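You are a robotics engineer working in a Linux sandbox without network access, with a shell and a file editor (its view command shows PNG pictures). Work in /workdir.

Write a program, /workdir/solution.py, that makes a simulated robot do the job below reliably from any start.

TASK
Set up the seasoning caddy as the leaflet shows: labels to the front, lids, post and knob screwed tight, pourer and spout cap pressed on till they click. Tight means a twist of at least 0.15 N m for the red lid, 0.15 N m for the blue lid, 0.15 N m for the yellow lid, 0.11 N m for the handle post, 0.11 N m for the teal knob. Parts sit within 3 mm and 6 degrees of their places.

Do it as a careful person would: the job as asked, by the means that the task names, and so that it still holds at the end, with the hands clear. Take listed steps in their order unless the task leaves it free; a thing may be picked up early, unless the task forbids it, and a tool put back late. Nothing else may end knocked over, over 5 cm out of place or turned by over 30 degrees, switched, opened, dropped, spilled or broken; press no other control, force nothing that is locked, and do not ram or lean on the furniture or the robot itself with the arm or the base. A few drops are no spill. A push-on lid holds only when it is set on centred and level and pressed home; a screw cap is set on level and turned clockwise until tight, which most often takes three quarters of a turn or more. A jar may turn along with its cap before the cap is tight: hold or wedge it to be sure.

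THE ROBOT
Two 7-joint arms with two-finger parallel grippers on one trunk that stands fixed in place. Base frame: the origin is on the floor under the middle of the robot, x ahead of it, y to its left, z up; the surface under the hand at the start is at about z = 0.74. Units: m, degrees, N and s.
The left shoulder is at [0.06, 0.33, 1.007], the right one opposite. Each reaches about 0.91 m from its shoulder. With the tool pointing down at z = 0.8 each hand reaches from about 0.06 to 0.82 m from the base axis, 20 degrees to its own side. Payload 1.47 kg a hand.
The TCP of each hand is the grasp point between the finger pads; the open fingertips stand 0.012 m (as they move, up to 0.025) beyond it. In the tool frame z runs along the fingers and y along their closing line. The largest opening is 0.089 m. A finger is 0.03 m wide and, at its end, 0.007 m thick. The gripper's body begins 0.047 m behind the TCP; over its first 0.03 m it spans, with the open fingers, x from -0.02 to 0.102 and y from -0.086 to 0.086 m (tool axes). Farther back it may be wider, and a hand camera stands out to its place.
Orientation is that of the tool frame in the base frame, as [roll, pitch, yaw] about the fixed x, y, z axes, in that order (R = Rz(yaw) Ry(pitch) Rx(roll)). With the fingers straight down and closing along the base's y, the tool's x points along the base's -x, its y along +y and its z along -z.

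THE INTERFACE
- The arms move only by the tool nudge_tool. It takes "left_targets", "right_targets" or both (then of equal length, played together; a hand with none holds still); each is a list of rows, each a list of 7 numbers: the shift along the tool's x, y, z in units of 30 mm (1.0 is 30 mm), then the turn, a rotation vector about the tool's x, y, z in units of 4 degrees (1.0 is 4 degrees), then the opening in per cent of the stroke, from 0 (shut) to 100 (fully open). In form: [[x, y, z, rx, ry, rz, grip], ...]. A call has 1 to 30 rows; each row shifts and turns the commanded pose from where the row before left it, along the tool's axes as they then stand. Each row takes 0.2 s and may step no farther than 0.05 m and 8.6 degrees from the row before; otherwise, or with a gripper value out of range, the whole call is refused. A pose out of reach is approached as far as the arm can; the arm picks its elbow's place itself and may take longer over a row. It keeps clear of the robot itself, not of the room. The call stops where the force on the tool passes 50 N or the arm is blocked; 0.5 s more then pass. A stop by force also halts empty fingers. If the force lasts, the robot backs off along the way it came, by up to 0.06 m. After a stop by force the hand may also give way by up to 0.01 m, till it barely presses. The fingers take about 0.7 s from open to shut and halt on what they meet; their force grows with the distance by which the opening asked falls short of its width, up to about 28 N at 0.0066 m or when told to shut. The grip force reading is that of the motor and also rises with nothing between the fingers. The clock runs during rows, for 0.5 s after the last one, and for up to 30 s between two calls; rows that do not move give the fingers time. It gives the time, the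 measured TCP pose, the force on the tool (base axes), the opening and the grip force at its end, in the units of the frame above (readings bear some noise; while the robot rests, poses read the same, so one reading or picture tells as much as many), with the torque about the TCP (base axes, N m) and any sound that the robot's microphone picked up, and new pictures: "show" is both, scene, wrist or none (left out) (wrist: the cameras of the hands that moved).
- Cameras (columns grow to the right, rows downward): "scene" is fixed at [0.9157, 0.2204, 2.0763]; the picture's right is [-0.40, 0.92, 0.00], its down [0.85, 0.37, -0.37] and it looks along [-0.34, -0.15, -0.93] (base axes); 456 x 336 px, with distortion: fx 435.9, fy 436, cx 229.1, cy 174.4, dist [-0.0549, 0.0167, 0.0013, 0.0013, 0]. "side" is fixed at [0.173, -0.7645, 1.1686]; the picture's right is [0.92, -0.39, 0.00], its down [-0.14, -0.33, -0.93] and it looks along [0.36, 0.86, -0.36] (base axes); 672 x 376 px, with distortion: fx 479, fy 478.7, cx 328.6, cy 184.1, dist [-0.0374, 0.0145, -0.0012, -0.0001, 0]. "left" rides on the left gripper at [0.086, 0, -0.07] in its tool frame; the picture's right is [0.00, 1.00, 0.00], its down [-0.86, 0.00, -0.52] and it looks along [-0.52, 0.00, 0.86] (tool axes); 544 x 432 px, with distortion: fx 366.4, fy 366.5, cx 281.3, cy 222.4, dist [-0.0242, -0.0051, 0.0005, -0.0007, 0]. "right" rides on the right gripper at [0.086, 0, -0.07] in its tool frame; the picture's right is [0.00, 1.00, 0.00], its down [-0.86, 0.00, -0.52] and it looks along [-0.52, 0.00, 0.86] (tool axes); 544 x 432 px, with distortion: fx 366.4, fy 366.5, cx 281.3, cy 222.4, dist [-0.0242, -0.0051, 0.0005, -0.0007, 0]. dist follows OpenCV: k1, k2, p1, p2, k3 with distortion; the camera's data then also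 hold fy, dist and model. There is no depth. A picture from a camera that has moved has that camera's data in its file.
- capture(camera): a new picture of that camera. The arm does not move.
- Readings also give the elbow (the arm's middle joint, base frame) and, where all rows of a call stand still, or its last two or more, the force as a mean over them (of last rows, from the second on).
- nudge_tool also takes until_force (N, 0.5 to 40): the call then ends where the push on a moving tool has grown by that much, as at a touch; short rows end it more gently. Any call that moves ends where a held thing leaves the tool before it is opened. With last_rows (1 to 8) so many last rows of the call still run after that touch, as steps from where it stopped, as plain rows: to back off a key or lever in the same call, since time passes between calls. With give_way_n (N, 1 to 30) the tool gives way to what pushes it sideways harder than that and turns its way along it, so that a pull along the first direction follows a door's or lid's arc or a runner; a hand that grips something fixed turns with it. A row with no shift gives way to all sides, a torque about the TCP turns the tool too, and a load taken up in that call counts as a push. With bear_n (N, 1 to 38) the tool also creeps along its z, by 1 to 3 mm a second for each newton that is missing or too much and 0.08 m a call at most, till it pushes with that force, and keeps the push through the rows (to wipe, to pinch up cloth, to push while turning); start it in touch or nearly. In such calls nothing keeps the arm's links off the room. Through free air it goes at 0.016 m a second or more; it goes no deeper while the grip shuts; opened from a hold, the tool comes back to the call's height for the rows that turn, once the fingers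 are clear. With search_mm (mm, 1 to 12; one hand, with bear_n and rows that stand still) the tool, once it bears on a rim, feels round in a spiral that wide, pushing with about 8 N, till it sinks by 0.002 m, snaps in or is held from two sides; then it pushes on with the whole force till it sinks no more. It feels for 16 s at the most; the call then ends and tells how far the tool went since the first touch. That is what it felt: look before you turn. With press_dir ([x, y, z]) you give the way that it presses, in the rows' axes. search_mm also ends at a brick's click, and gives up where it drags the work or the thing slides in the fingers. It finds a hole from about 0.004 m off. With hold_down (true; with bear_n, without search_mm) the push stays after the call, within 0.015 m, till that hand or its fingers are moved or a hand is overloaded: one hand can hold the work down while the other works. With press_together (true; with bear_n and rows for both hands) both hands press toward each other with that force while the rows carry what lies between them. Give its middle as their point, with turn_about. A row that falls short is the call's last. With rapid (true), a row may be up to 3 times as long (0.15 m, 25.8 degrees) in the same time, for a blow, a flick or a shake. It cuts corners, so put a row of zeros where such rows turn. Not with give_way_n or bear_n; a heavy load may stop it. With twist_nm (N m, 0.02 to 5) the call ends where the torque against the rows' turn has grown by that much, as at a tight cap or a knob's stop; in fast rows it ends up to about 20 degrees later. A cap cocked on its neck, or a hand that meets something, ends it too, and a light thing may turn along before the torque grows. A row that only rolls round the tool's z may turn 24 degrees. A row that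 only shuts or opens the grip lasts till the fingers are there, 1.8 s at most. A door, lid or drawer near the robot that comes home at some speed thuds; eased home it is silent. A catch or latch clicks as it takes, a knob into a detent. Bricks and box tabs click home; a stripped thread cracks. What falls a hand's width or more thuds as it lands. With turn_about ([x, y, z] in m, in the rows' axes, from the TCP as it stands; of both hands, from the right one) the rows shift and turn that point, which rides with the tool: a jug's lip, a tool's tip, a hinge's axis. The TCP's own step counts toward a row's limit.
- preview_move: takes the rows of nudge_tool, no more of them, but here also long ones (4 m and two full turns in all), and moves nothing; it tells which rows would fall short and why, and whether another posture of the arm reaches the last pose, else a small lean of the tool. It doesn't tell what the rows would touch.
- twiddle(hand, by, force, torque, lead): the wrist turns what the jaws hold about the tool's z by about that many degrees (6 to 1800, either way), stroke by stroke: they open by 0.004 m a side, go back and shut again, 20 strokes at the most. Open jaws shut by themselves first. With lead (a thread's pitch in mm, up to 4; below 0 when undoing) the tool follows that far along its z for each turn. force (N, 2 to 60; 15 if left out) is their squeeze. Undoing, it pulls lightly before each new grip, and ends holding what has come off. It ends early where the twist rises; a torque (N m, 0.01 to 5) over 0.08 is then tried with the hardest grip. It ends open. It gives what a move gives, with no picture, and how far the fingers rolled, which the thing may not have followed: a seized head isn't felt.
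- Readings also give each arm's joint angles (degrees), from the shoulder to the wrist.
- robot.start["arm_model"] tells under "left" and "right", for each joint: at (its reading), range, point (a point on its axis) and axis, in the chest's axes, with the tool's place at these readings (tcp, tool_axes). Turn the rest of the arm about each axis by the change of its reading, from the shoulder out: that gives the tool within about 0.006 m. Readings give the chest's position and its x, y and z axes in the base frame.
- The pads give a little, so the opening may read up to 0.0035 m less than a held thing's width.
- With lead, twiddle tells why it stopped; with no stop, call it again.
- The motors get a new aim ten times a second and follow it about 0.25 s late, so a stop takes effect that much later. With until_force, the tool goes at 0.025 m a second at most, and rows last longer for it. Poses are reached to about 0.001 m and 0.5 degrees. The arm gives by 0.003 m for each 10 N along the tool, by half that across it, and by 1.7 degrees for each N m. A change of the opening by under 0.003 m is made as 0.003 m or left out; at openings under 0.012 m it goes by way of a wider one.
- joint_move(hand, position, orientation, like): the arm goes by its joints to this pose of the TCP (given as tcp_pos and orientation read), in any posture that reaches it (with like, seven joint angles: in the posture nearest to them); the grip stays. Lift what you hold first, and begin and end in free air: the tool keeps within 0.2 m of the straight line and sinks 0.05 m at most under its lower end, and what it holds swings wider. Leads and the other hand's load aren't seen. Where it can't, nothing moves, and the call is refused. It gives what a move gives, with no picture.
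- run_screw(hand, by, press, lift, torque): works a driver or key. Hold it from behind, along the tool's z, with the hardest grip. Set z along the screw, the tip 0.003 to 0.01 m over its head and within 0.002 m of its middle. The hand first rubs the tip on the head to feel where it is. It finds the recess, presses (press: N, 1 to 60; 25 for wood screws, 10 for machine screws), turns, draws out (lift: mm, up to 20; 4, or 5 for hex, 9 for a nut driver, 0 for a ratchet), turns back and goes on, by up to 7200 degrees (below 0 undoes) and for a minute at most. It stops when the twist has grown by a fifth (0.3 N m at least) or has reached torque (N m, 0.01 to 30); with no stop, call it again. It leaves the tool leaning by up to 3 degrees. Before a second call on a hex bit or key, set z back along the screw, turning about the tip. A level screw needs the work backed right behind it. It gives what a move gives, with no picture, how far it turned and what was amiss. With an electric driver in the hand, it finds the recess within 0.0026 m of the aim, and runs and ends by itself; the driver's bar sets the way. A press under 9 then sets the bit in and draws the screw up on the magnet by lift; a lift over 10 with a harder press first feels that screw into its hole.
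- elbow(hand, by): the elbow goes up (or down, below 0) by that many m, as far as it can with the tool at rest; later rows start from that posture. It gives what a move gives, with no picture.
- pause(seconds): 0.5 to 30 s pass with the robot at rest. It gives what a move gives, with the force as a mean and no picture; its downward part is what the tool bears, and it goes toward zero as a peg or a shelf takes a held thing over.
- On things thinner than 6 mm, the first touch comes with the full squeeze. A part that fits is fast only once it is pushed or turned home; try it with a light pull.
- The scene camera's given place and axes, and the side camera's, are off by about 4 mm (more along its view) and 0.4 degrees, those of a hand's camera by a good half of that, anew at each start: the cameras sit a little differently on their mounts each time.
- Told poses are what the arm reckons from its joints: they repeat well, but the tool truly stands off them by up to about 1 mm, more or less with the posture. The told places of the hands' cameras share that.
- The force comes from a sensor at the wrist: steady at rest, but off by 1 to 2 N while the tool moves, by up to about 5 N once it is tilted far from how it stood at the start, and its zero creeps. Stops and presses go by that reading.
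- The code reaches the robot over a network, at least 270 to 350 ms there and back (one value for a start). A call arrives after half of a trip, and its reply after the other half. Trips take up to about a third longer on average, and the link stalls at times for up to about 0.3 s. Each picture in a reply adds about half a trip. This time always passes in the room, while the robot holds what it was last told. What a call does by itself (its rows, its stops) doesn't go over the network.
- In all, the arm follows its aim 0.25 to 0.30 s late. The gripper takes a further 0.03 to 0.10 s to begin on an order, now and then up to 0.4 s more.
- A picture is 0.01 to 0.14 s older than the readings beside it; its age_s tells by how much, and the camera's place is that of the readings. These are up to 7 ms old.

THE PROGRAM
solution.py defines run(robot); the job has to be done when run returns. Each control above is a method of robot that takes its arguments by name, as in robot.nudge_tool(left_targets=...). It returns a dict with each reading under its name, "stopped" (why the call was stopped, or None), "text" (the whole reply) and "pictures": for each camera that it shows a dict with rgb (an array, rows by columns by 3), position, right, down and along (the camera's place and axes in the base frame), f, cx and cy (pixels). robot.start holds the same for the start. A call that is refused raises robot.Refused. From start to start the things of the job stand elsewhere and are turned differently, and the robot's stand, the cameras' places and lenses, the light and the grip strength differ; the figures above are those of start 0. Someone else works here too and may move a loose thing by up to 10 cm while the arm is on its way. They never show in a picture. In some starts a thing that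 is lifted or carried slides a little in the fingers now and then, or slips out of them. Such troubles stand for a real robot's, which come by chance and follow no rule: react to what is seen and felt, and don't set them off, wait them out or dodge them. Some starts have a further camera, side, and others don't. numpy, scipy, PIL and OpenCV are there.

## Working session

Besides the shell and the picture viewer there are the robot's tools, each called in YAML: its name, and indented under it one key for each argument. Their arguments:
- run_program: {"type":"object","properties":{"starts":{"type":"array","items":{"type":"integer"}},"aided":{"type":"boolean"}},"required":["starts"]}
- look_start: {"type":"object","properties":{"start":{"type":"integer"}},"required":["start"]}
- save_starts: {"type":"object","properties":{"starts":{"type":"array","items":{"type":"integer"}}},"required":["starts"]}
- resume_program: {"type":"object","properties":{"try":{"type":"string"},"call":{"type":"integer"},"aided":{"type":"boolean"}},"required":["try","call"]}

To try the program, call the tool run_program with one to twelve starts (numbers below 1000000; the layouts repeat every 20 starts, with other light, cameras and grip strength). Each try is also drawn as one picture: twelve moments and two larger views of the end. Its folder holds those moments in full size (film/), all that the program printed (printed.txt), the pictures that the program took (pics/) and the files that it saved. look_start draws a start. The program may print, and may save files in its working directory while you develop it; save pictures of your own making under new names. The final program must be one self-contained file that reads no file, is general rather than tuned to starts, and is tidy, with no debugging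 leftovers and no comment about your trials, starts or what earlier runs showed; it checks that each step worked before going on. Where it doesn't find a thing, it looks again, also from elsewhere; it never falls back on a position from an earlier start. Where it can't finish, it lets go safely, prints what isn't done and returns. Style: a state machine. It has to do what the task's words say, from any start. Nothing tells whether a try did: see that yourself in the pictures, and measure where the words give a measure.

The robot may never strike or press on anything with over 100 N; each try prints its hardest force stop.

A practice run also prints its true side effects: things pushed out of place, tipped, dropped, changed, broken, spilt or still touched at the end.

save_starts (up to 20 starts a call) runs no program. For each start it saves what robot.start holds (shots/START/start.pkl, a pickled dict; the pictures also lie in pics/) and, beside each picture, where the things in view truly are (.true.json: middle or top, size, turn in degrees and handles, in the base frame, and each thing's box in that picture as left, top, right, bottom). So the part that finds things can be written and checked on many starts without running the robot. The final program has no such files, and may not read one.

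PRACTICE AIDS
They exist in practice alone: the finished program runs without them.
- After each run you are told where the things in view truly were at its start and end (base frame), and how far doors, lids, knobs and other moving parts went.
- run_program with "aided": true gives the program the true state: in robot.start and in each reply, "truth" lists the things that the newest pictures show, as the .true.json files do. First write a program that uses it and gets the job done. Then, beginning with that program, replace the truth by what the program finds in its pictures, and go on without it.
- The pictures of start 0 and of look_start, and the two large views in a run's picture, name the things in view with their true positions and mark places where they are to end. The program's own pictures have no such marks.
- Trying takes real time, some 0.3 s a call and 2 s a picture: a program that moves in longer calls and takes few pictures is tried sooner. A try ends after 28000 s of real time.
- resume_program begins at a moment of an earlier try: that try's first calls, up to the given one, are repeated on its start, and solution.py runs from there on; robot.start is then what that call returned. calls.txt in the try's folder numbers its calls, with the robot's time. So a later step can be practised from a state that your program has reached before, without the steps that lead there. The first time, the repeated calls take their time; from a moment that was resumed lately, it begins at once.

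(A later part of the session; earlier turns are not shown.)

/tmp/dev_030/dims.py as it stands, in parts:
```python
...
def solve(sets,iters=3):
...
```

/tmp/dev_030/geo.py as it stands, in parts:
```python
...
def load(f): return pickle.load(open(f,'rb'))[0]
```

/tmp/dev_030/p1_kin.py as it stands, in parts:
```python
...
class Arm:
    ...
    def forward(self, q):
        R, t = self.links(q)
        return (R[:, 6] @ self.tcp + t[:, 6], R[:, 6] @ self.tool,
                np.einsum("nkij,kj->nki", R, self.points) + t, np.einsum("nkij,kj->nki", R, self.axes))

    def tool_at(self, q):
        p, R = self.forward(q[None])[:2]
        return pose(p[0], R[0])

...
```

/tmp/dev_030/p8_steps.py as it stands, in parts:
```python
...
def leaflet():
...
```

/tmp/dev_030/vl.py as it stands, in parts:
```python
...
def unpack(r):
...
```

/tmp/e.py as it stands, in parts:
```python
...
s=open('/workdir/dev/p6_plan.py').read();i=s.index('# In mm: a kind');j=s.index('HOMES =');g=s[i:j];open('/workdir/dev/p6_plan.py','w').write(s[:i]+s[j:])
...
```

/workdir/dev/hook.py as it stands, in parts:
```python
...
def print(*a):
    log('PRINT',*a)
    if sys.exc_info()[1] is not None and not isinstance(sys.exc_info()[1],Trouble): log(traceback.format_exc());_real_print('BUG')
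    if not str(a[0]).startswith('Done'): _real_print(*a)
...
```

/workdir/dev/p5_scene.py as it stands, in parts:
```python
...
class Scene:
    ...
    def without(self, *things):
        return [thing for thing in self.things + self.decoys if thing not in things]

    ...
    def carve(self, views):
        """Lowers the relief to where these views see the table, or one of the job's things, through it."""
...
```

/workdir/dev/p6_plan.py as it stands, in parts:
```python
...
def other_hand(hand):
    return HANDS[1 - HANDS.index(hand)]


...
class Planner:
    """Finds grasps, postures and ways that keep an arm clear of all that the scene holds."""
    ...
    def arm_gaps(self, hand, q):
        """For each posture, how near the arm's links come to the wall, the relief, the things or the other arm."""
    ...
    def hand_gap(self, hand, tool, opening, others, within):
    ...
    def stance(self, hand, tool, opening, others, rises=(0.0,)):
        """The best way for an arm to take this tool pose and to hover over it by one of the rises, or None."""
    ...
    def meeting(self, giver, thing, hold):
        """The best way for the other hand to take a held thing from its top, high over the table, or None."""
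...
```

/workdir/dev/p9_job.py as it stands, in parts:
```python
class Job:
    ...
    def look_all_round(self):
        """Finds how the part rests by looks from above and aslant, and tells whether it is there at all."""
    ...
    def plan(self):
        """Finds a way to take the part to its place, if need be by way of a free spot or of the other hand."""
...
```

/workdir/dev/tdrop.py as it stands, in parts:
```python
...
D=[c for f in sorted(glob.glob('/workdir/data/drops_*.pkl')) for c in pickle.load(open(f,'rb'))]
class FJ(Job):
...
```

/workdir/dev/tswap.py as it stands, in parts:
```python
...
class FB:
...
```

```bash
cd /workdir; cat dev/p5_scene.py
```

```text
# The scores above which a thing counts as seen beyond doubt and as seen, and below which it counts as gone.
CLEAR, SURE, UNSURE = 0.55, 0.28, 0.2
# The contrast above which a label's bars are more than a reflection in the glass.
LABELLED = 0.19
# The gap between the table's edge and the wall, and the height of the block in which the spoon stands.
SKIRTING, SPOON_BLOCK = 0.011, 0.03


def sight(kind, T, views, others, free):
    """Fits a kind to the pictures near a pose. Gives the pose, and how well they bear it out, from 0 to 1."""
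    shape = SHAPES[kind]
    T, support = fit(lambda at: outlines(shape, at, views, others), T, free)
    for view in views if kind == "sifter" else ():
        eye, ring = inward(T, view.eye), outward(T, SIFTER_HOLES)
        if np.linalg.norm(eye) < 0.25 and unit(eye)[2] > 0.6:
            centred, found = find_holes(T, view)
            if found < view.shows(ring, shape, T, others).sum() / 2 - 0.5:
                return T, 0.0
            if found > 2.2:
                T, support = centred, 1.0
    return T, math.sqrt(support * agreement(shape, T, views, others)[0])


def find_holes(T, view):
    """Centres a sifter on the dark holes that a view shows in its top. Gives its pose and about how many they are."""
    cell, steps = 0.0004, np.arange(-50, 51)
    points = outward(T, np.stack(np.broadcast_arrays(cell * steps[:, None], cell * steps, SIFTER_HOLES[0, 2]), -1))
    shade = np.log(sample(view.image, view.project(points)).mean(axis=-1) + 8)
    spots = cv2.blur(np.minimum(cv2.morphologyEx(shade, cv2.MORPH_BLACKHAT, np.ones((15, 15))), 1), (5, 5))
    rings = np.rint(SIFTER_HOLES @ turn(UP, np.arange(0.0, 45.0, 3.0)) / cell).astype(int)
    counts = np.max([sum(spots[32 + i:69 + i, 32 + j:69 + j] for i, j, _ in ring) for ring in rings], axis=0)
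    best = np.unravel_index(counts.argmax(), counts.shape)
    return T @ pose([*(np.array(best) - 18) * cell, 0]), counts.max()


def table_round(thing, views, others):
    """The share of the ground round a thing that looks like the table."""
    outline = outward(thing.pose, thing.shape.wire[::7]) * [1, 1, 0] + TABLE * UP
    away = unit((outline - thing.middle) * [1, 1, 0])
    return colour_map("table", np.vstack([outline + 0.015 * away, outline + 0.04 * away]), views, others).mean()


def sightings(kind, leans, views, others, low, high, count):
    """The things of a kind that the pictures may show between two corners, each with a score."""
    turns = {**dict.fromkeys(POCKETS, (0, 30, 60)), "spoon": (0, 180)}.get(kind, (0,))
    for lean in leans:
        free = on_table(0.007, 3 if kind == "caddy" else 17 * (kind in PERIODS or lean % 180 > 0))
        for likely, T in likely_places(kind, resting(kind, lean), views, others, low, high, count):
            T, score = max((sight(kind, T @ standing([0, 0, 0], yaw), views, others, free)
                            for yaw in (turns if lean == 0 else (0,))), key=lambda found: found[1])
            thing = Thing(kind, T)
            score *= min(1, table_round(thing, views, others) / 0.3)
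            if kind == "sifter" and lean == 0:
                score *= min(1, max([0] + [find_holes(T, view)[1] for view in views if view.shows(
                    outward(T, SIFTER_HOLES), thing.shape, T, others).sum() > 4]) / 3) ** 3
            if kind in CONTENTS and lean == 0:
                read_mouth(thing, views, others)
                score *= 1.1 * math.exp(-contents_misfit(thing, kind) / 30)
            yield (likely * score ** 2) ** (1 / 3), thing


def read_mouth(shaker, views, others):
    """Notes what tint shows in a shaker's mouth."""
    points = outward(shaker.pose, 0.008 * heading(np.arange(0.0, 360.0, 30.0)) + 0.0858 * UP)
    for view in views:
        weight = view.shows(points, shaker.shape, shaker.pose, others) * unit(view.eye - points)[:, 2] ** 4
        shaker.mouth += np.r_[weight @ sample(view.tint, view.project(points)), weight.sum()]


def contents_misfit(shaker, kind):
    """How far a shaker is from being of this kind, by what shows in its mouth and by its label's colour."""
    label = shaker.label_hue @ unit(COLOURS[POCKETS[kind][1]][:2])
    return np.sum(((shaker.mouth[:3] / shaker.mouth[3] - CONTENTS[kind]) / [0.03, 0.03, 0.1]) ** 2) - 100 * label


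def name_shakers(shakers, kinds):
    """Gives these shakers those of the kinds that suit them best, taken together."""
    names = min(itertools.permutations(kinds, len(shakers)), key=lambda order: sum(
        map(contents_misfit, shakers, order)))
    for shaker, kind in zip(shakers, names):
        shaker.kind, shaker.shape = kind, SHAPES[kind]


def side_of(bottle, number):
    """The middle of where a label would be on one of a bottle's sides, with y into the bottle."""
    return bottle.pose @ standing([0, 0, 0], 90 * number) @ pose([0, -0.0229, 0.043])


def read_label(bottle, views, others):
    """Notes on which of a bottle's sides the two coloured bars of its label show, and in what hue."""
    across, up = np.meshgrid(np.linspace(-0.011, 0.011, 6), np.linspace(-0.016, 0.016, 17))
    kinds = CONTENTS if bottle.kind in CONTENTS else [bottle.kind]
    shades = np.array([[*unit(COLOURS[POCKETS[kind][1]][:2]), -0.4] for kind in kinds]).T
    for number, view in itertools.product(range(4), views):
        side = side_of(bottle, number)
        points = outward(side, np.stack([across, 0 * up, up], -1))
        facing = -unit(inward(side, view.eye))[1]
        if facing > 0.2 and view.shows(points.reshape(-1, 3), bottle.shape, bottle.pose, others).mean() > 0.95:
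            tint = sample(view.tint, view.project(points)).mean(axis=1)
            rows = tint @ shades
            bars = np.max(np.minimum(rows[:5].max(axis=0), rows[-5:].max(axis=0)) - rows[5:-5].min(axis=0))
            if bars > max(LABELLED, bottle.bars.max()):
                bottle.label_hue = max(tint[:, :2], key=np.linalg.norm)
            bottle.bars[number] = max(bottle.bars[number], bars)
            bottle.sights[number] = max(bottle.sights[number], facing)


def label_sides(bottle):
    """The numbers of the sides that may still bear the label, the likeliest first."""
    sides = sorted(range(4), key=lambda side: 0.3 * min(bottle.sights[side], 0.5) - bottle.bars[side])
    if bottle.bars[sides[0]] > max(LABELLED, 1.5 * bottle.bars[sides[1:]].max()):
        return sides[:1]
    return [side for side in sides if bottle.sights[side] < 0.43 or bottle.bars[side] > LABELLED] or sides


def sight_bowl(spoon, view):
    """Fits the D that a standing spoon's bowl shows from straight above. Gives its pose and the fit's support."""
    arc, middle = heading(np.linspace(12.0, 168.0, 15)), [0, -0.0057, 0.1]
    chord = np.linspace(-0.012, 0.012, 16)[:, None] * [1, 0, 0] + middle, np.tile([1.0, 0, 0], (16, 1))
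    dome = arc * [0.0136, 0.0118, 0] + middle, unit(np.cross(UP, arc) * [13.6, 11.8, 0])
    T, support = max((fit(lambda at: [Outline(view, at, *chord), Outline(view, at, *dome)],
                          spoon.pose @ standing([0, 0, 0], yaw), on_table(0.009, 17)) for yaw in range(0, 360, 30)),
                     key=lambda found: found[1])
    return fit(lambda at: [Outline(view, at, *chord)], T, on_table(0.0004, 8))[0], support


def sight_slide(thing, edges, view, others):
    """A held thing's pose, by where its imprinted edges show now. It has moved only if that is clearly so."""
    def outline_at(T):
        seen = view.shows(outward(T, edges[0]), thing.shape, T, others, 0.003)
        if not seen.any():
            return []
        outline = Outline(view, T, edges[0][seen], edges[1][seen])
        outline.length *= np.minimum(0.2 + 1.5 * np.abs(unit(outline.push)[:, 2]), 1)
        return [outline]

    axis = view.tool[:3, 1]
    slides = np.array([[*UP, 0, 0, 0], [*np.cross(axis, UP), 0, 0, 0],
                       [*np.cross(axis, (thing.pose - view.tool)[:3, 3]), *axis]])
    best, support = thing.pose, fit(outline_at, thing.pose, slides * np.array([[0.0003], [0.0003], [0.002]]))[1]
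    for drops, free in (((-0.01, 0.003, 0.016, 0.029), (0.008, 0.0005, 0.005)), ((0.0,), (0.016, 0.008, 0.2))):
        T, better = max((fit(outline_at, raised(thing.pose, -drop), slides * np.array(free)[:, None])
                         for drop in drops), key=lambda found: found[1])
        if better > max(0.38, 1.2 * support + 0.05):
            best, support = T, better
    return best


def sight_swing(spoon, view, others):
    """The pose of a held spoon, which can swing about where it is gripped, by where its teal handle ends."""
    T = spoon.pose
    toward = unit(inward(T, view.eye) * [1, 1, 0])
    heights, across = np.arange(0.05, -0.03, -0.0005)[:, None, None], np.linspace(-0.018, 0.018, 73)[:, None]
    points = outward(T, 0.0049 * toward + heights * UP + across * np.cross(UP, toward))
    teal = sample(view.tint, view.project(points))[..., 0] < -0.18
    end = np.argmax(teal.sum(axis=1) < 4)
    if end < 40 or not view.shows(points[end - 10:end + 5, 36], spoon.shape, T, others, 0.005).all():
        return T
    near, far = (points[rows][teal[rows]].mean(axis=0) for rows in (slice(0, 20), slice(end - 20, end - 5)))
    line = far + np.arange(0.0, 0.03, 0.0002)[:, None] * unit(far - near)
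    falls = ndimage.gaussian_filter1d(sample(view.image, view.project(line)) @ [1, -1, 0], 6, order=1)
    first = np.argmax(falls > 0.55 * falls.max())
    ray = unit(line[first + falls[first:first + 15].argmax()] - view.eye)
    pivot, tip = outward(T, spoon.grip.height * UP), outward(T, 0.0049 * toward)
    along = ray @ (pivot - view.eye)
    depth = along + math.sqrt(max(along ** 2 + np.sum((tip - pivot) ** 2) - np.sum((view.eye - pivot) ** 2), 0))
    swing = Rotation.align_vectors([view.eye + depth * ray - pivot], [tip - pivot])[0].as_matrix()
    return pose(pivot, swing) @ pose(-pivot) @ T


def is_end_for_end(thing, view):
    """Whether a thing's bore, which is darker than the rim round it, shows at the other end than was thought."""
    sees_top = inward(thing.pose, view.eye)[2] > 0
    ends = (thing.shape.high[2] * sees_top + np.linspace(-0.004, 0.004, 9))[:, None, None] * UP
    inside, outside, darkness = BORES[thing.kind]
    rings = (outward(thing.pose, radius * heading(np.arange(0.0, 360.0, 15.0)) + ends) for radius in (inside, outside))
    bore, rim = (sample(view.image, view.project(ring)).mean(axis=-1) + 2 for ring in rings)
    return np.any(np.median(bore, axis=1) < darkness * np.percentile(rim, 25, axis=1)) == sees_top


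def first_step(places, tint, size, otherwise):
    """The first of these places, one for each row of a map, at which the tint changes all along the row."""
    change = ndimage.uniform_filter1d(tint[3:] - tint[:-3], 15, axis=1)
    steps = np.median(np.linalg.norm(change, axis=2), axis=1)
    first = np.argmax(steps > size)
    return places[first + steps[first:first + 5].argmax():][1:3].mean() if steps[first] > size else otherwise


class Scene:
    """What is known of the table: its front edge, the wall, the job's things and the relief of all else."""

    CELL = 0.01
    AXES = np.arange(0.1, 0.95, CELL), np.arange(-0.65, 0.75, CELL), TABLE + np.arange(CELL / 2, 0.28, CELL)
    VOXELS = np.stack(np.meshgrid(*AXES, indexing="ij"), -1)

    def __init__(self):
        """Until it has been seen, the wall is taken to be near, and the table full of things as tall as the post."""
        self.front, self.wall = self.AXES[0][0], 0.485
        self.things, self.decoys, self.lost, self.doubts = [], [], [], []
        # The kinds of which one may have toppled.
        self.unsettled = set()
        self.fill(0.16)

    def fill(self, height):
        self.relief = np.full(self.VOXELS.shape[:2], round(height / self.CELL))
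        self.carve([])

    def of(self, kind):
        return [thing for thing in self.things if thing.kind == kind]

    def without(self, *things):
        return [thing for thing in self.things + self.decoys if thing not in things]

    def leans(self, kind):
        """The leans at which a kind is to be expected. The cap may lie on its side from the outset."""
        return LEANS[kind][:None if kind in self.unsettled else 1 + (kind == "cap")]

    def top_of(self, thing):
        """The uppermost of the things that are mounted on a thing's axis."""
        return next((self.top_of(rider) for rider in self.things if rider.base is thing and thing.base), thing)

    def hides(self, eye, point, margin, *but):
        """Whether one of the things, but for these, comes within a margin of the line from an eye to a point."""
        return any(prism.hides(inward(thing.pose, eye), inward(thing.pose, point[None]), margin)[0]
                   for thing in self.without(*but) for prism in thing.shape.solids)

    def missing(self):
        wanted = collections.Counter(list(SHAPES) + ["sifter"] * (len(CONTENTS) - 1))
        return list((wanted - collections.Counter(thing.kind for thing in self.things)).elements())

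    def move(self, thing, T):
        """Gives a thing a new pose, and takes along what is mounted on it."""
        for rider in self.things:
            if rider.base is thing:
                self.move(rider, T @ np.linalg.solve(thing.pose, rider.pose))
        thing.pose = T

    def lose(self, thing):
        """Notes that a thing isn't where it was. What fails to be it twice in one place is something else."""
        self.lost.append(thing)
        if thing.kind != "caddy":
            self.things.remove(thing)
            thing.base = None
            known = any(other.kind == thing.kind and other.overlaps(thing) for other in self.doubts)
            (self.decoys if known else self.doubts).append(thing)

    def refit(self, thing, views, shift=0.006):
        """Corrects the place of a thing and of all on its axis, if the views bear it out. Gives their score."""
        degrees = 2 if thing.kind == "caddy" else 12 * (thing.kind in POCKETS or thing.lies)
        T, score = sight(thing.kind, thing.pose, views, self.without(thing), on_table(shift, degrees))
        if score < CLEAR and thing.base is None:
            far, far_score = sight(thing.kind, thing.pose, views, self.without(thing), on_table(0.016, 1.5 * degrees))
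            T, score = (far, far_score) if far_score > score + 0.1 else (T, score)
        lowest = thing
        while lowest.base and lowest.base.base:
            lowest = lowest.base
        if score > SURE:
            self.move(lowest, T @ np.linalg.solve(thing.pose, lowest.pose))
        return score

    def reorient(self, thing, views, leans):
        """Finds the way in which a thing rests, by trying these leans against close views. Gives their score."""
        kind, spot, others = thing.kind, outward(thing.pose, thing.shape.core) * [1, 1, 0], self.without(thing)

        def best_of(guesses):
            return max((sight(kind, T, views, others, on_table(0.016, 17 * (kind in PERIODS or abs(T[2, 2]) < 0.9)))
                        for T in guesses), key=lambda found: found[1])

        by_colour = sightings(kind, leans, views, others, spot[:2] - 0.07, spot[:2] + 0.07, 3)
        T, score = best_of([seen.pose for _, seen in by_colour] + [thing.pose] * thing.lies + [
            standing(spot, yaw) @ resting(kind, lean) for lean in leans
            for yaw in range(0, 360 if lean % 180 else PERIODS.get(kind, 1), 30)])
        if abs(T[2, 2]) < 0.1 and kind != "spoon":
            T, score = best_of([T, Thing(kind, T).flipped()])
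        score *= not self.is_mirage(Thing(kind, T))
        if score > UNSURE:
            thing.pose = T
            thing.bars[:] = thing.sights[:] = 0
        return score

    def verify(self, views, held=None):
        """Brings the loose things that these views show up to date, and loses those that aren't there."""
        loose = [thing for thing in self.things if thing.base is None and thing is not held]
        for thing in loose:
            shown = agreement(thing.shape, thing.pose, views, self.without(thing))[1]
            score = self.refit(thing, views) if shown > 0.12 else SURE
            if score < UNSURE and shown > 0.2:
                self.lose(thing)
            elif score > SURE and thing.kind in POCKETS:
                read_label(thing, views, self.without(thing))
                read_mouth(thing, views, self.without(thing))
        shakers = [thing for thing in loose if thing.kind in CONTENTS and thing in self.things]
        name_shakers(shakers, [thing.kind for thing in shakers])

    def measure_table(self, views):
        """Finds the table's front edge, and its left one, along which the wall stands."""
        xs, ys = np.arange(0.15, 0.75, 0.002), np.arange(-0.3, 0.7, 0.002)
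        points = np.stack(np.broadcast_arrays(xs[:, None], ys, TABLE), -1)
        total, count = 0.0, 1e-6
        for view in views:
            at, seen = view.plainly_shows(points, [])
            total, count = total + seen[..., None] * view.tint[at], count + seen[..., None]
        top = total / count
        self.front = first_step(xs[xs < 0.45][::-1], top[xs < 0.45][::-1, ys < 0.4], 0.22, self.front)
        left = top[xs > self.front][:, ys > 0.38].swapaxes(0, 1)
        self.wall = first_step(ys[ys > 0.38], left, 0.09, self.wall - SKIRTING) + SKIRTING

    def carve(self, views):
        """Lowers the relief to where these views see the table, or one of the job's things, through it."""
        for view in views:
            standing_there = np.arange(self.VOXELS.shape[2]) < self.relief[..., None]
            points = self.VOXELS[standing_there]
            at, inside = view.pixels(points)
            patches = ndimage.label(cv2.medianBlur(view.likeness("table"), 5) > 0.4)[0]
            table = (patches[at] > 0) & (np.bincount(patches.ravel())[patches[at]] > 0.03 * patches.size)
            depth = view.depths(self.things)[at]
            standing_there[standing_there] = ~(inside & np.where(
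                np.isfinite(depth), np.linalg.norm(points - view.eye, axis=1) < depth, table))
            self.relief = np.cumprod(standing_there, axis=2).sum(axis=2)
        for thing in self.things:
            apart = thing.shape.distance(inward(thing.pose, self.VOXELS[:, :, 0]))
            self.relief[apart < 0.01] = 0
            if thing.kind == "spoon":
                self.relief[apart < 0.05] = np.minimum(self.relief[apart < 0.05], round(SPOON_BLOCK / self.CELL))
        height = self.relief * np.outer(self.AXES[0] > self.front + 0.01, self.AXES[1] < self.wall - 2 * SKIRTING)
        # Small patches are shadows. What else stands out is either low or leans back, as the leaflet does.
        patches = ndimage.label(height, np.ones((3, 3)))[0]
        height[np.bincount(patches.ravel())[patches] < 14] = 0
        self.fixtures = np.isin(patches, patches[height > 20])
        for i in range(1, len(height)):
            height[i] = np.minimum(height[i], np.maximum(height[i - 1] + 2, 7))
        empty = np.arange(self.VOXELS.shape[2] + 10) >= height[..., None]
        self.room = (ndimage.distance_transform_edt(empty) - 0.5) * self.CELL

    def is_mirage(self, thing):
        """Whether a thing that has fallen seems to lie where something tall stands, as the leaflet's pictures do."""
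        cell = (thing.middle - self.VOXELS[0, 0, 0])[:2, None] / self.CELL
        return thing.kind in self.unsettled and ndimage.map_coordinates(self.fixtures, cell, order=0, cval=1)[0]

    def relief_gap(self, points):
        cells = (points - self.VOXELS[0, 0, 0]) / self.CELL
        return ndimage.map_coordinates(self.room, np.moveaxis(cells, -1, 0), order=1, mode="nearest")

    def gap(self, shape, T, others, within, walled=True):
        """The distance from a placed shape to the relief, these things and the wall, or `within` if larger."""
        points = outward(T, shape.wire)
        gap = min(within, self.relief_gap(points).min(), self.wall - points[:, 1].max() if walled else within)
        for thing in others:
            gap = shape.gap(T, thing.shape, thing.pose, gap)
        return gap

    def find(self, views, low=(-1, -1), high=(1, 1)):
        """Looks for the missing things between two corners of the table."""
        low, high = np.maximum(low, [self.front - 0.01, -0.5]), np.minimum(high, [0.8, self.wall - 0.02])
        missing, found = self.missing(), []
        shakers = [kind for kind in CONTENTS if kind in missing]
        for needed in (0.4, 0.36, 0.2):
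            sought = ["caddy"] if "caddy" in missing and needed == 0.4 else missing
            spare = [kind for kind in shakers if kind in missing]
            pool = [sighting for kind in sorted(set(sought)) for sighting in sightings(
                kind, self.leans(kind), views, self.without(), low, high, sought.count(kind) + 2)]
            for score, thing in sorted(pool, key=lambda sighting: -sighting[0]):
                wanted = thing.kind if thing.kind in missing or thing.kind not in spare else next(
                    (kind for kind in spare if kind in missing), None)
                if score > needed and wanted in missing and not (
                        self.is_mirage(thing) or any(map(thing.overlaps, self.without()))):
                    missing.remove(wanted)
                    thing.inspected &= wanted not in self.unsettled and score > SURE
                    found.append(thing)
                    self.things.append(thing)
        name_shakers([thing for thing in found if thing.kind in CONTENTS], shakers)

    def follow_caddy(self, caddy, views):
        """Looks for a caddy that has been moved, with all that is on it."""
        others = [thing for thing in self.without(caddy) if thing.base is None]
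        near = sightings("caddy", (0,), views, others, caddy.middle[:2] - 0.13, caddy.middle[:2] + 0.13, 3)
        score, seen = max(near, key=lambda sighting: sighting[0], default=(0, None))
        if score > UNSURE:
            self.move(caddy, seen.pose)
```

```bash
cd /workdir; cat dev/tswap.py; cat dev/lib.py | head -60; cat dev/tdrop.py; cat dev/p2_shapes.py | sed -n 140,180p
```

```text
exec(open('/workdir/dev/tdrop.py').read().split('kinds=sys')[0])
class FB:
    def __init__(s,st):
        s.arms={h:Arm(st,h) for h in HANDS};s.q={h:Body.home_joints(s,h) for h in HANDS};s.homes=dict(s.q)
    def joints(s,h): return s.q[h]
    def is_home(s,h): return True
kinds=sys.argv[2:];seen=set()
for i,(run,k,a,b,t) in enumerate(D):
    key=(run,k,t['tilt'],*np.round(t['centre'],2))
    if t['tilt']<10 or key in seen: continue
    seen.add(key)
    if sys.argv[1] in '01' and len(seen)%2!=int(sys.argv[1]) or kinds and k not in kinds: continue
    v,S,p=unpack(a);w=unpack(b)[0];S.carve([]);S.unsettled={k};J=FJ(S,p,[v,w]);ok=J.look_all_round()
    J.body=B=FB(pickle.load(open(f'/workdir/runs/{run}/start.pkl','rb')));J.planner=P=Planner(B,S)
    J.todo=[s for s in leaflet() if s.name in [n for n,_ in a['snap']['todo']]];t0=time.time()
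    class PL:
        def overlook(s,x): return []
    J.pilot=PL()
    try:
        J.plan();o='%s lean %.0f %s'%(J.hand,180-tilt_of(J.stance.tool),'PASS' if J.passes else 'direct' if J.spot is None else 'relay%.0f'%tilt_of(J.spot))
        if J.passes:
            m=P.meeting(J.hand,p,np.linalg.solve(J.stance.tool,p.pose));g=other_hand(J.hand)
            o+=' cost %.1f z%.0f %s %s swing %s'%(m.cost,1e3*m.grasp[2,3],m.offer.q.round(),m.wait.q.round(),bool(P.swing(g,B.homes[g],m.wait.q,.06,None)))
    except Trouble as e: o='NO WAY'
    print(i,run[-2:],k,ok,'tilt %.0f/%d'%(tilt_of(p.pose),t['tilt']),o.replace('.',' ') if 0 else o,'%.0fs'%(time.time()-t0),flush=True)
import glob,sys,os
sys.path.insert(0,'/workdir/dev')
for f in sorted(glob.glob('/workdir/dev/p[0-9]_*.py')): exec(compile(open(f).read(),f,'exec'))
from data import *
from show import mont
np.set_printoptions(precision=2,suppress=True,linewidth=170)
def toolof(st,h): return pose(st[h+'_tcp_pos'],Rotation.from_euler('xyz',st[h+'_orientation'],degrees=True).as_matrix())
class TT:
    def __init__(s,kind,T): s.kind=s.name=kind;s.shape=SHAPES[kind];s.pose=T
def true_things(T):
    out=[]
    for t in T:
        c=np.array(t['centre'])
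        if t['tilt']>45: P=pose(c,turn(UP,t['yaw'])@turn([0,1,0],90.))@pose([0,0,-t['size'][2]/2])
        else: P=standing([c[0],c[1],t['foot_top_z'][0]],t['yaw'])
        out.append(TT(t['kind'],P));out[-1].t=t
    return out
NOM=pose([.086,0,-.07],Rotation.from_matrix(np.array([[0,1,0],[-.8557,0,-.5175],[-.5175,0,.8557]]).T).as_matrix())
def told(p): return pose(p['position'],Rotation.from_matrix(np.array([p['right'],p['down'],p['along']]).T).as_matrix())
def load_views(i):
    d,T=survey(i);V=[]
    for h in HANDS[::-1]:
        c=[Camera(p,toolof(st,h)) for g,p,st,_ in d if g==h][0];W=c.calibrate([View(p,toolof(st,h),st[h+'_opening'],c) for g,p,st,_ in d if g==h])
        for v in W: v.hand=h
        V+=W
    return V,true_things(T)
def fit_thing(t,V,TH,free,T=None):
    oth=[x for x in TH if x is not t]
    return fit(lambda T:outlines(t.shape,T,V,oth),t.pose if T is None else T,free)
def draw(v,things,sc=1,crop=None):
    im=cv2.resize(np.clip(v.image,0,255).astype(np.uint8),None,fx=sc,fy=sc,interpolation=cv2.INTER_CUBIC)
    for t in things:
      for o in outlines(t.shape,t.pose,[v],[x for x in things if x is not t]):
        for u in (o.uv+.5)*sc-.5: cv2.circle(im,(int(round(u[0])),int(round(u[1]))),0 if sc<3 else 1,(255,0,255),-1)
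    if crop is not None:
        c=v.project(outward(crop[0].pose,crop[0].shape.middle))*sc
        im=cv2.getRectSubPix(im,(crop[1],crop[1]),(float(c[0]),float(c[1])))
    return im
exec(open('/workdir/dev/vl.py').read())
import time
D=[c for f in sorted(glob.glob('/workdir/data/drops_*.pkl')) for c in pickle.load(open(f,'rb'))]
class FJ(Job):
    def __init__(s,S,p,V): s.scene,s.part,s.V=S,p,list(V)
    def look_from(s,*a): return [s.V.pop(0)] if s.V else []
    def look_at_bowl(s): return True
kinds=sys.argv[2:]
for i,(run,k,a,b,t) in enumerate(D):
    if sys.argv[1] in '01' and i%2!=int(sys.argv[1]) or kinds and k not in kinds: continue
    v,S,p=unpack(a);w=unpack(b)[0];S.carve([]);S.unsettled={k};t0=time.time();sc=[]
    ro=Scene.reorient;S.reorient=lambda *x:(sc.append(ro(S,*x)),sc[-1])[1]
    ok=FJ(S,p,[v,w]).look_all_round();e=(p.middle-t['centre'])*1e3
    bad=not ok or abs(tilt_of(p.pose)-t['tilt'])>8 or np.linalg.norm(e[:2])>3.5
    if bad or kinds: print(i,run[-2:],a['n'],k,ok,np.round(sc,2),e.round(1),'tilt %.0f/%d'%(tilt_of(p.pose),t['tilt']),'%.0fs'%(time.time()-t0),flush=True)
                points, normals = prism.skin()
                bare = np.all([self.distance(points + 0.001 * normals) > 0] + [
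                    later.distance(points) > 0.001 for later in self.prisms[i + 1:]], axis=0)
                parts.append((prism, points[bare], normals[bare]))
        return parts

    def distance(self, points):
        return np.min([prism.distance(points) for prism in self.solids], axis=0)

    def nearest(self, points, within):
        close = points[((points > self.low - within) & (points < self.high + within)).all(axis=1)]
        return min(within, self.distance(close).min()) if len(close) else within

    def gap(self, T, other, other_T, within):
        """The distance between two placed shapes, or `within` if it is larger."""
        apart = np.linalg.norm(outward(T, self.middle) - outward(other_T, other.middle))
        if apart > self.radius + other.radius + within:
            return within
        relative = np.linalg.solve(T, other_T)
        return min(self.nearest(outward(relative, other.wire), within),
                   other.nearest(inward(relative, self.wire), within))


@functools.lru_cache(maxsize=None)
def gripper_shape(millimetres):
    half = millimetres / 2
    tip = 55 * math.cos(math.asin((half - 9) / 55)) - 29.9
    fingers = [Prism(foot, top, (width, out / 2), 0, (0, side * (half + out / 2)))
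               for foot, top, width, out in ((tip - 12, tip, 16, 7.5), (tip - 40, tip - 12, 16, 14),
                                             (tip - 56, tip - 38, 16, 26), (-85, tip - 56, 12, 44))
               for side in (1, -1)]
    return Shape(*fingers, Prism(-90, -43, (30, 53), 10), Prism(-180, -90, (38, 53), 25), Prism(-250, -180, 42),
                 Prism(-120, -78, (15, 22), 0, (-45, 0)), Prism(-104, -60, (24, 18), 0, (90, 0)),
                 Prism(-128, -90, (25, 15), 0, (55, 0)), in_sight=6)


def gripper(opening):
    return gripper_shape(round(opening * 1000))
```

```bash
cd /workdir; export OMP_NUM_THREADS=1 OPENBLAS_NUM_THREADS=1; cat > dev/t1.py <<'E'
exec(open('/workdir/dev/tswap.py').read().split('kinds=sys.argv[2:];seen')[0])
for i in map(int,sys.argv[1:]):
    run,k,a,b,t=D[i]
    v,S,p=unpack(a);w=unpack(b)[0];S.carve([]);S.unsettled={k};J=FJ(S,p,[v,w]);ok=J.look_all_round()
    J.body=B=FB(pickle.load(open(f'/workdir/runs/{run}/start.pkl','rb')));J.planner=P=Planner(B,S)
    J.todo=[s for s in leaflet() if s.name in [n for n,_ in a['snap']['todo']]]
    J.plan();m=P.meeting(J.hand,p,np.linalg.solve(J.stance.tool,p.pose));g=other_hand(J.hand)
    print(i,k,J.hand,'homes',B.homes[g].round(),'wait',m.wait.q.round(),'offer',m.offer.q.round())
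    way=np.linspace(B.homes[g],m.wait.q,11)
    print(' arm',(P.arm_gaps(g,way)*1e3).round());print(' hand',[round(1e3*P.hand_gap(g,B.arms[g].tool_at(q),.06,S.without(p),.1)) for q in way])
    print(' tcp',B.arms[g].forward(way)[0].round(2).tolist())
E
python3 dev/t1.py 14 18 40 47 67 68
```

```text
14 red lid right homes [  5. -46.   1. 136.   1.  90.   6.] wait [ 86.  19. -88. 139. 101. 106. 132.] offer [ 86.  19. -88. 139. 101. 106.  42.]
 arm [ 38.  12.  -4. -10.  -7.   5.  24.  50.  79. 110. 120.]
 hand [95, 100, 100, 100, 100, 100, 100, 100, 100, 100, 100]
 tcp [[0.3, 0.3, 1.08], [0.29, 0.26, 1.06], [0.29, 0.22, 1.04], [0.29, 0.18, 1.04], [0.29, 0.15, 1.04], [0.3, 0.12, 1.04], [0.33, 0.1, 1.03], [0.35, 0.09, 1.03], [0.39, 0.08, 1.02], [0.42, 0.07, 1.02], [0.45, 0.07, 1.03]]
18 knob right homes [  5. -46.   1. 136.   1.  90.   6.] wait [ 86.  19. -88. 139. 101. 106. 132.] offer [  86.   19.  -88.  139.  101.  106. -138.]
 arm [ 38.  12.  -4. -10.  -7.   5.  24.  50.  79. 110. 120.]
 hand [95, 100, 100, 100, 100, 100, 100, 100, 100, 100, 100]
 tcp [[0.3, 0.3, 1.08], [0.29, 0.26, 1.06], [0.29, 0.22, 1.04], [0.29, 0.18, 1.04], [0.29, 0.15, 1.04], [0.3, 0.12, 1.04], [0.33, 0.1, 1.03], [0.35, 0.09, 1.03], [0.39, 0.08, 1.02], [0.42, 0.07, 1.02], [0.45, 0.07, 1.03]]
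40 blue lid right homes [  5. -46.   1. 136.   1.  90.   6.] wait [ 86.  19. -88. 139. 101. 106.  42.] offer [ 86.  19. -88. 139. 101. 106. 132.]
 arm [ 36.  10.  -6. -12.  -9.   2.  22.  47.  76. 107. 118.]
 hand [95, 100, 100, 100, 100, 100, 100, 100, 100, 100, 100]
 tcp [[0.3, 0.3, 1.08], [0.29, 0.26, 1.06], [0.29, 0.22, 1.04], [0.29, 0.18, 1.04], [0.29, 0.15, 1.04], [0.31, 0.12, 1.04], [0.33, 0.1, 1.03], [0.35, 0.09, 1.03], [0.39, 0.08, 1.02], [0.42, 0.07, 1.02], [0.45, 0.07, 1.03]]
47 sifter right homes [  5. -46.   1. 136.   1.  90.   6.] wait [ 86.  19. -88. 139. 101. 106. 132.] offer [ -71.   10.   74.  138.   86.   81. -141.]
 arm [ 38.  12.  -4. -10.  -7.   5.  24.  50.  79. 110. 120.]
 hand [95, 100, 100, 100, 100, 100, 100, 100, 100, 100, 100]
 tcp [[0.3, 0.3, 1.08], [0.29, 0.26, 1.06], [0.29, 0.22, 1.04], [0.29, 0.18, 1.04], [0.29, 0.15, 1.04], [0.31, 0.12, 1.04], [0.33, 0.1, 1.03], [0.35, 0.09, 1.03], [0.39, 0.08, 1.02], [0.42, 0.07, 1.02], [0.45, 0.07, 1.03]]
67 sifter left homes [-30. -46.   0. 136.   0.  90. -30.] wait [-89.  14.  84. 138.  77.  83. -48.] offer [ 88.  13. -81. 137. 104.  95. -48.]
 arm [212. 212. 202. 186. 175. 162. 129. 106.  96.  87.  85.]
 hand [94, 100, 100, 100, 76, 38, 39, 26, 24, 37, 74]
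 tcp [[0.27, -0.45, 1.08], [0.3, -0.42, 1.05], [0.32, -0.39, 1.02], [0.34, -0.36, 0.99], [0.36, -0.32, 0.96], [0.37, -0.28, 0.94], [0.39, -0.25, 0.93], [0.4, -0.21, 0.93], [0.42, -0.18, 0.95], [0.43, -0.15, 0.98], [0.45, -0.13, 1.03]]
68 sifter left homes [-30. -46.   0. 136.   0.  90. -30.] wait [-89.  14.  84. 138.  77.  83. -48.] offer [ 88.  13. -81. 137. 104.  95. -18.]
 arm [212. 212. 202. 186. 175. 162. 129. 106.  96.  87.  85.]
 hand [94, 100, 100, 100, 76, 38, 39, 26, 24, 37, 74]
 tcp [[0.27, -0.45, 1.08], [0.3, -0.42, 1.05], [0.32, -0.39, 1.02], [0.34, -0.36, 0.99], [0.36, -0.32, 0.96], [0.37, -0.28, 0.94], [0.39, -0.25, 0.93], [0.4, -0.21, 0.93], [0.42, -0.18, 0.95], [0.43, -0.15, 0.98], [0.45, -0.13, 1.03]]
```

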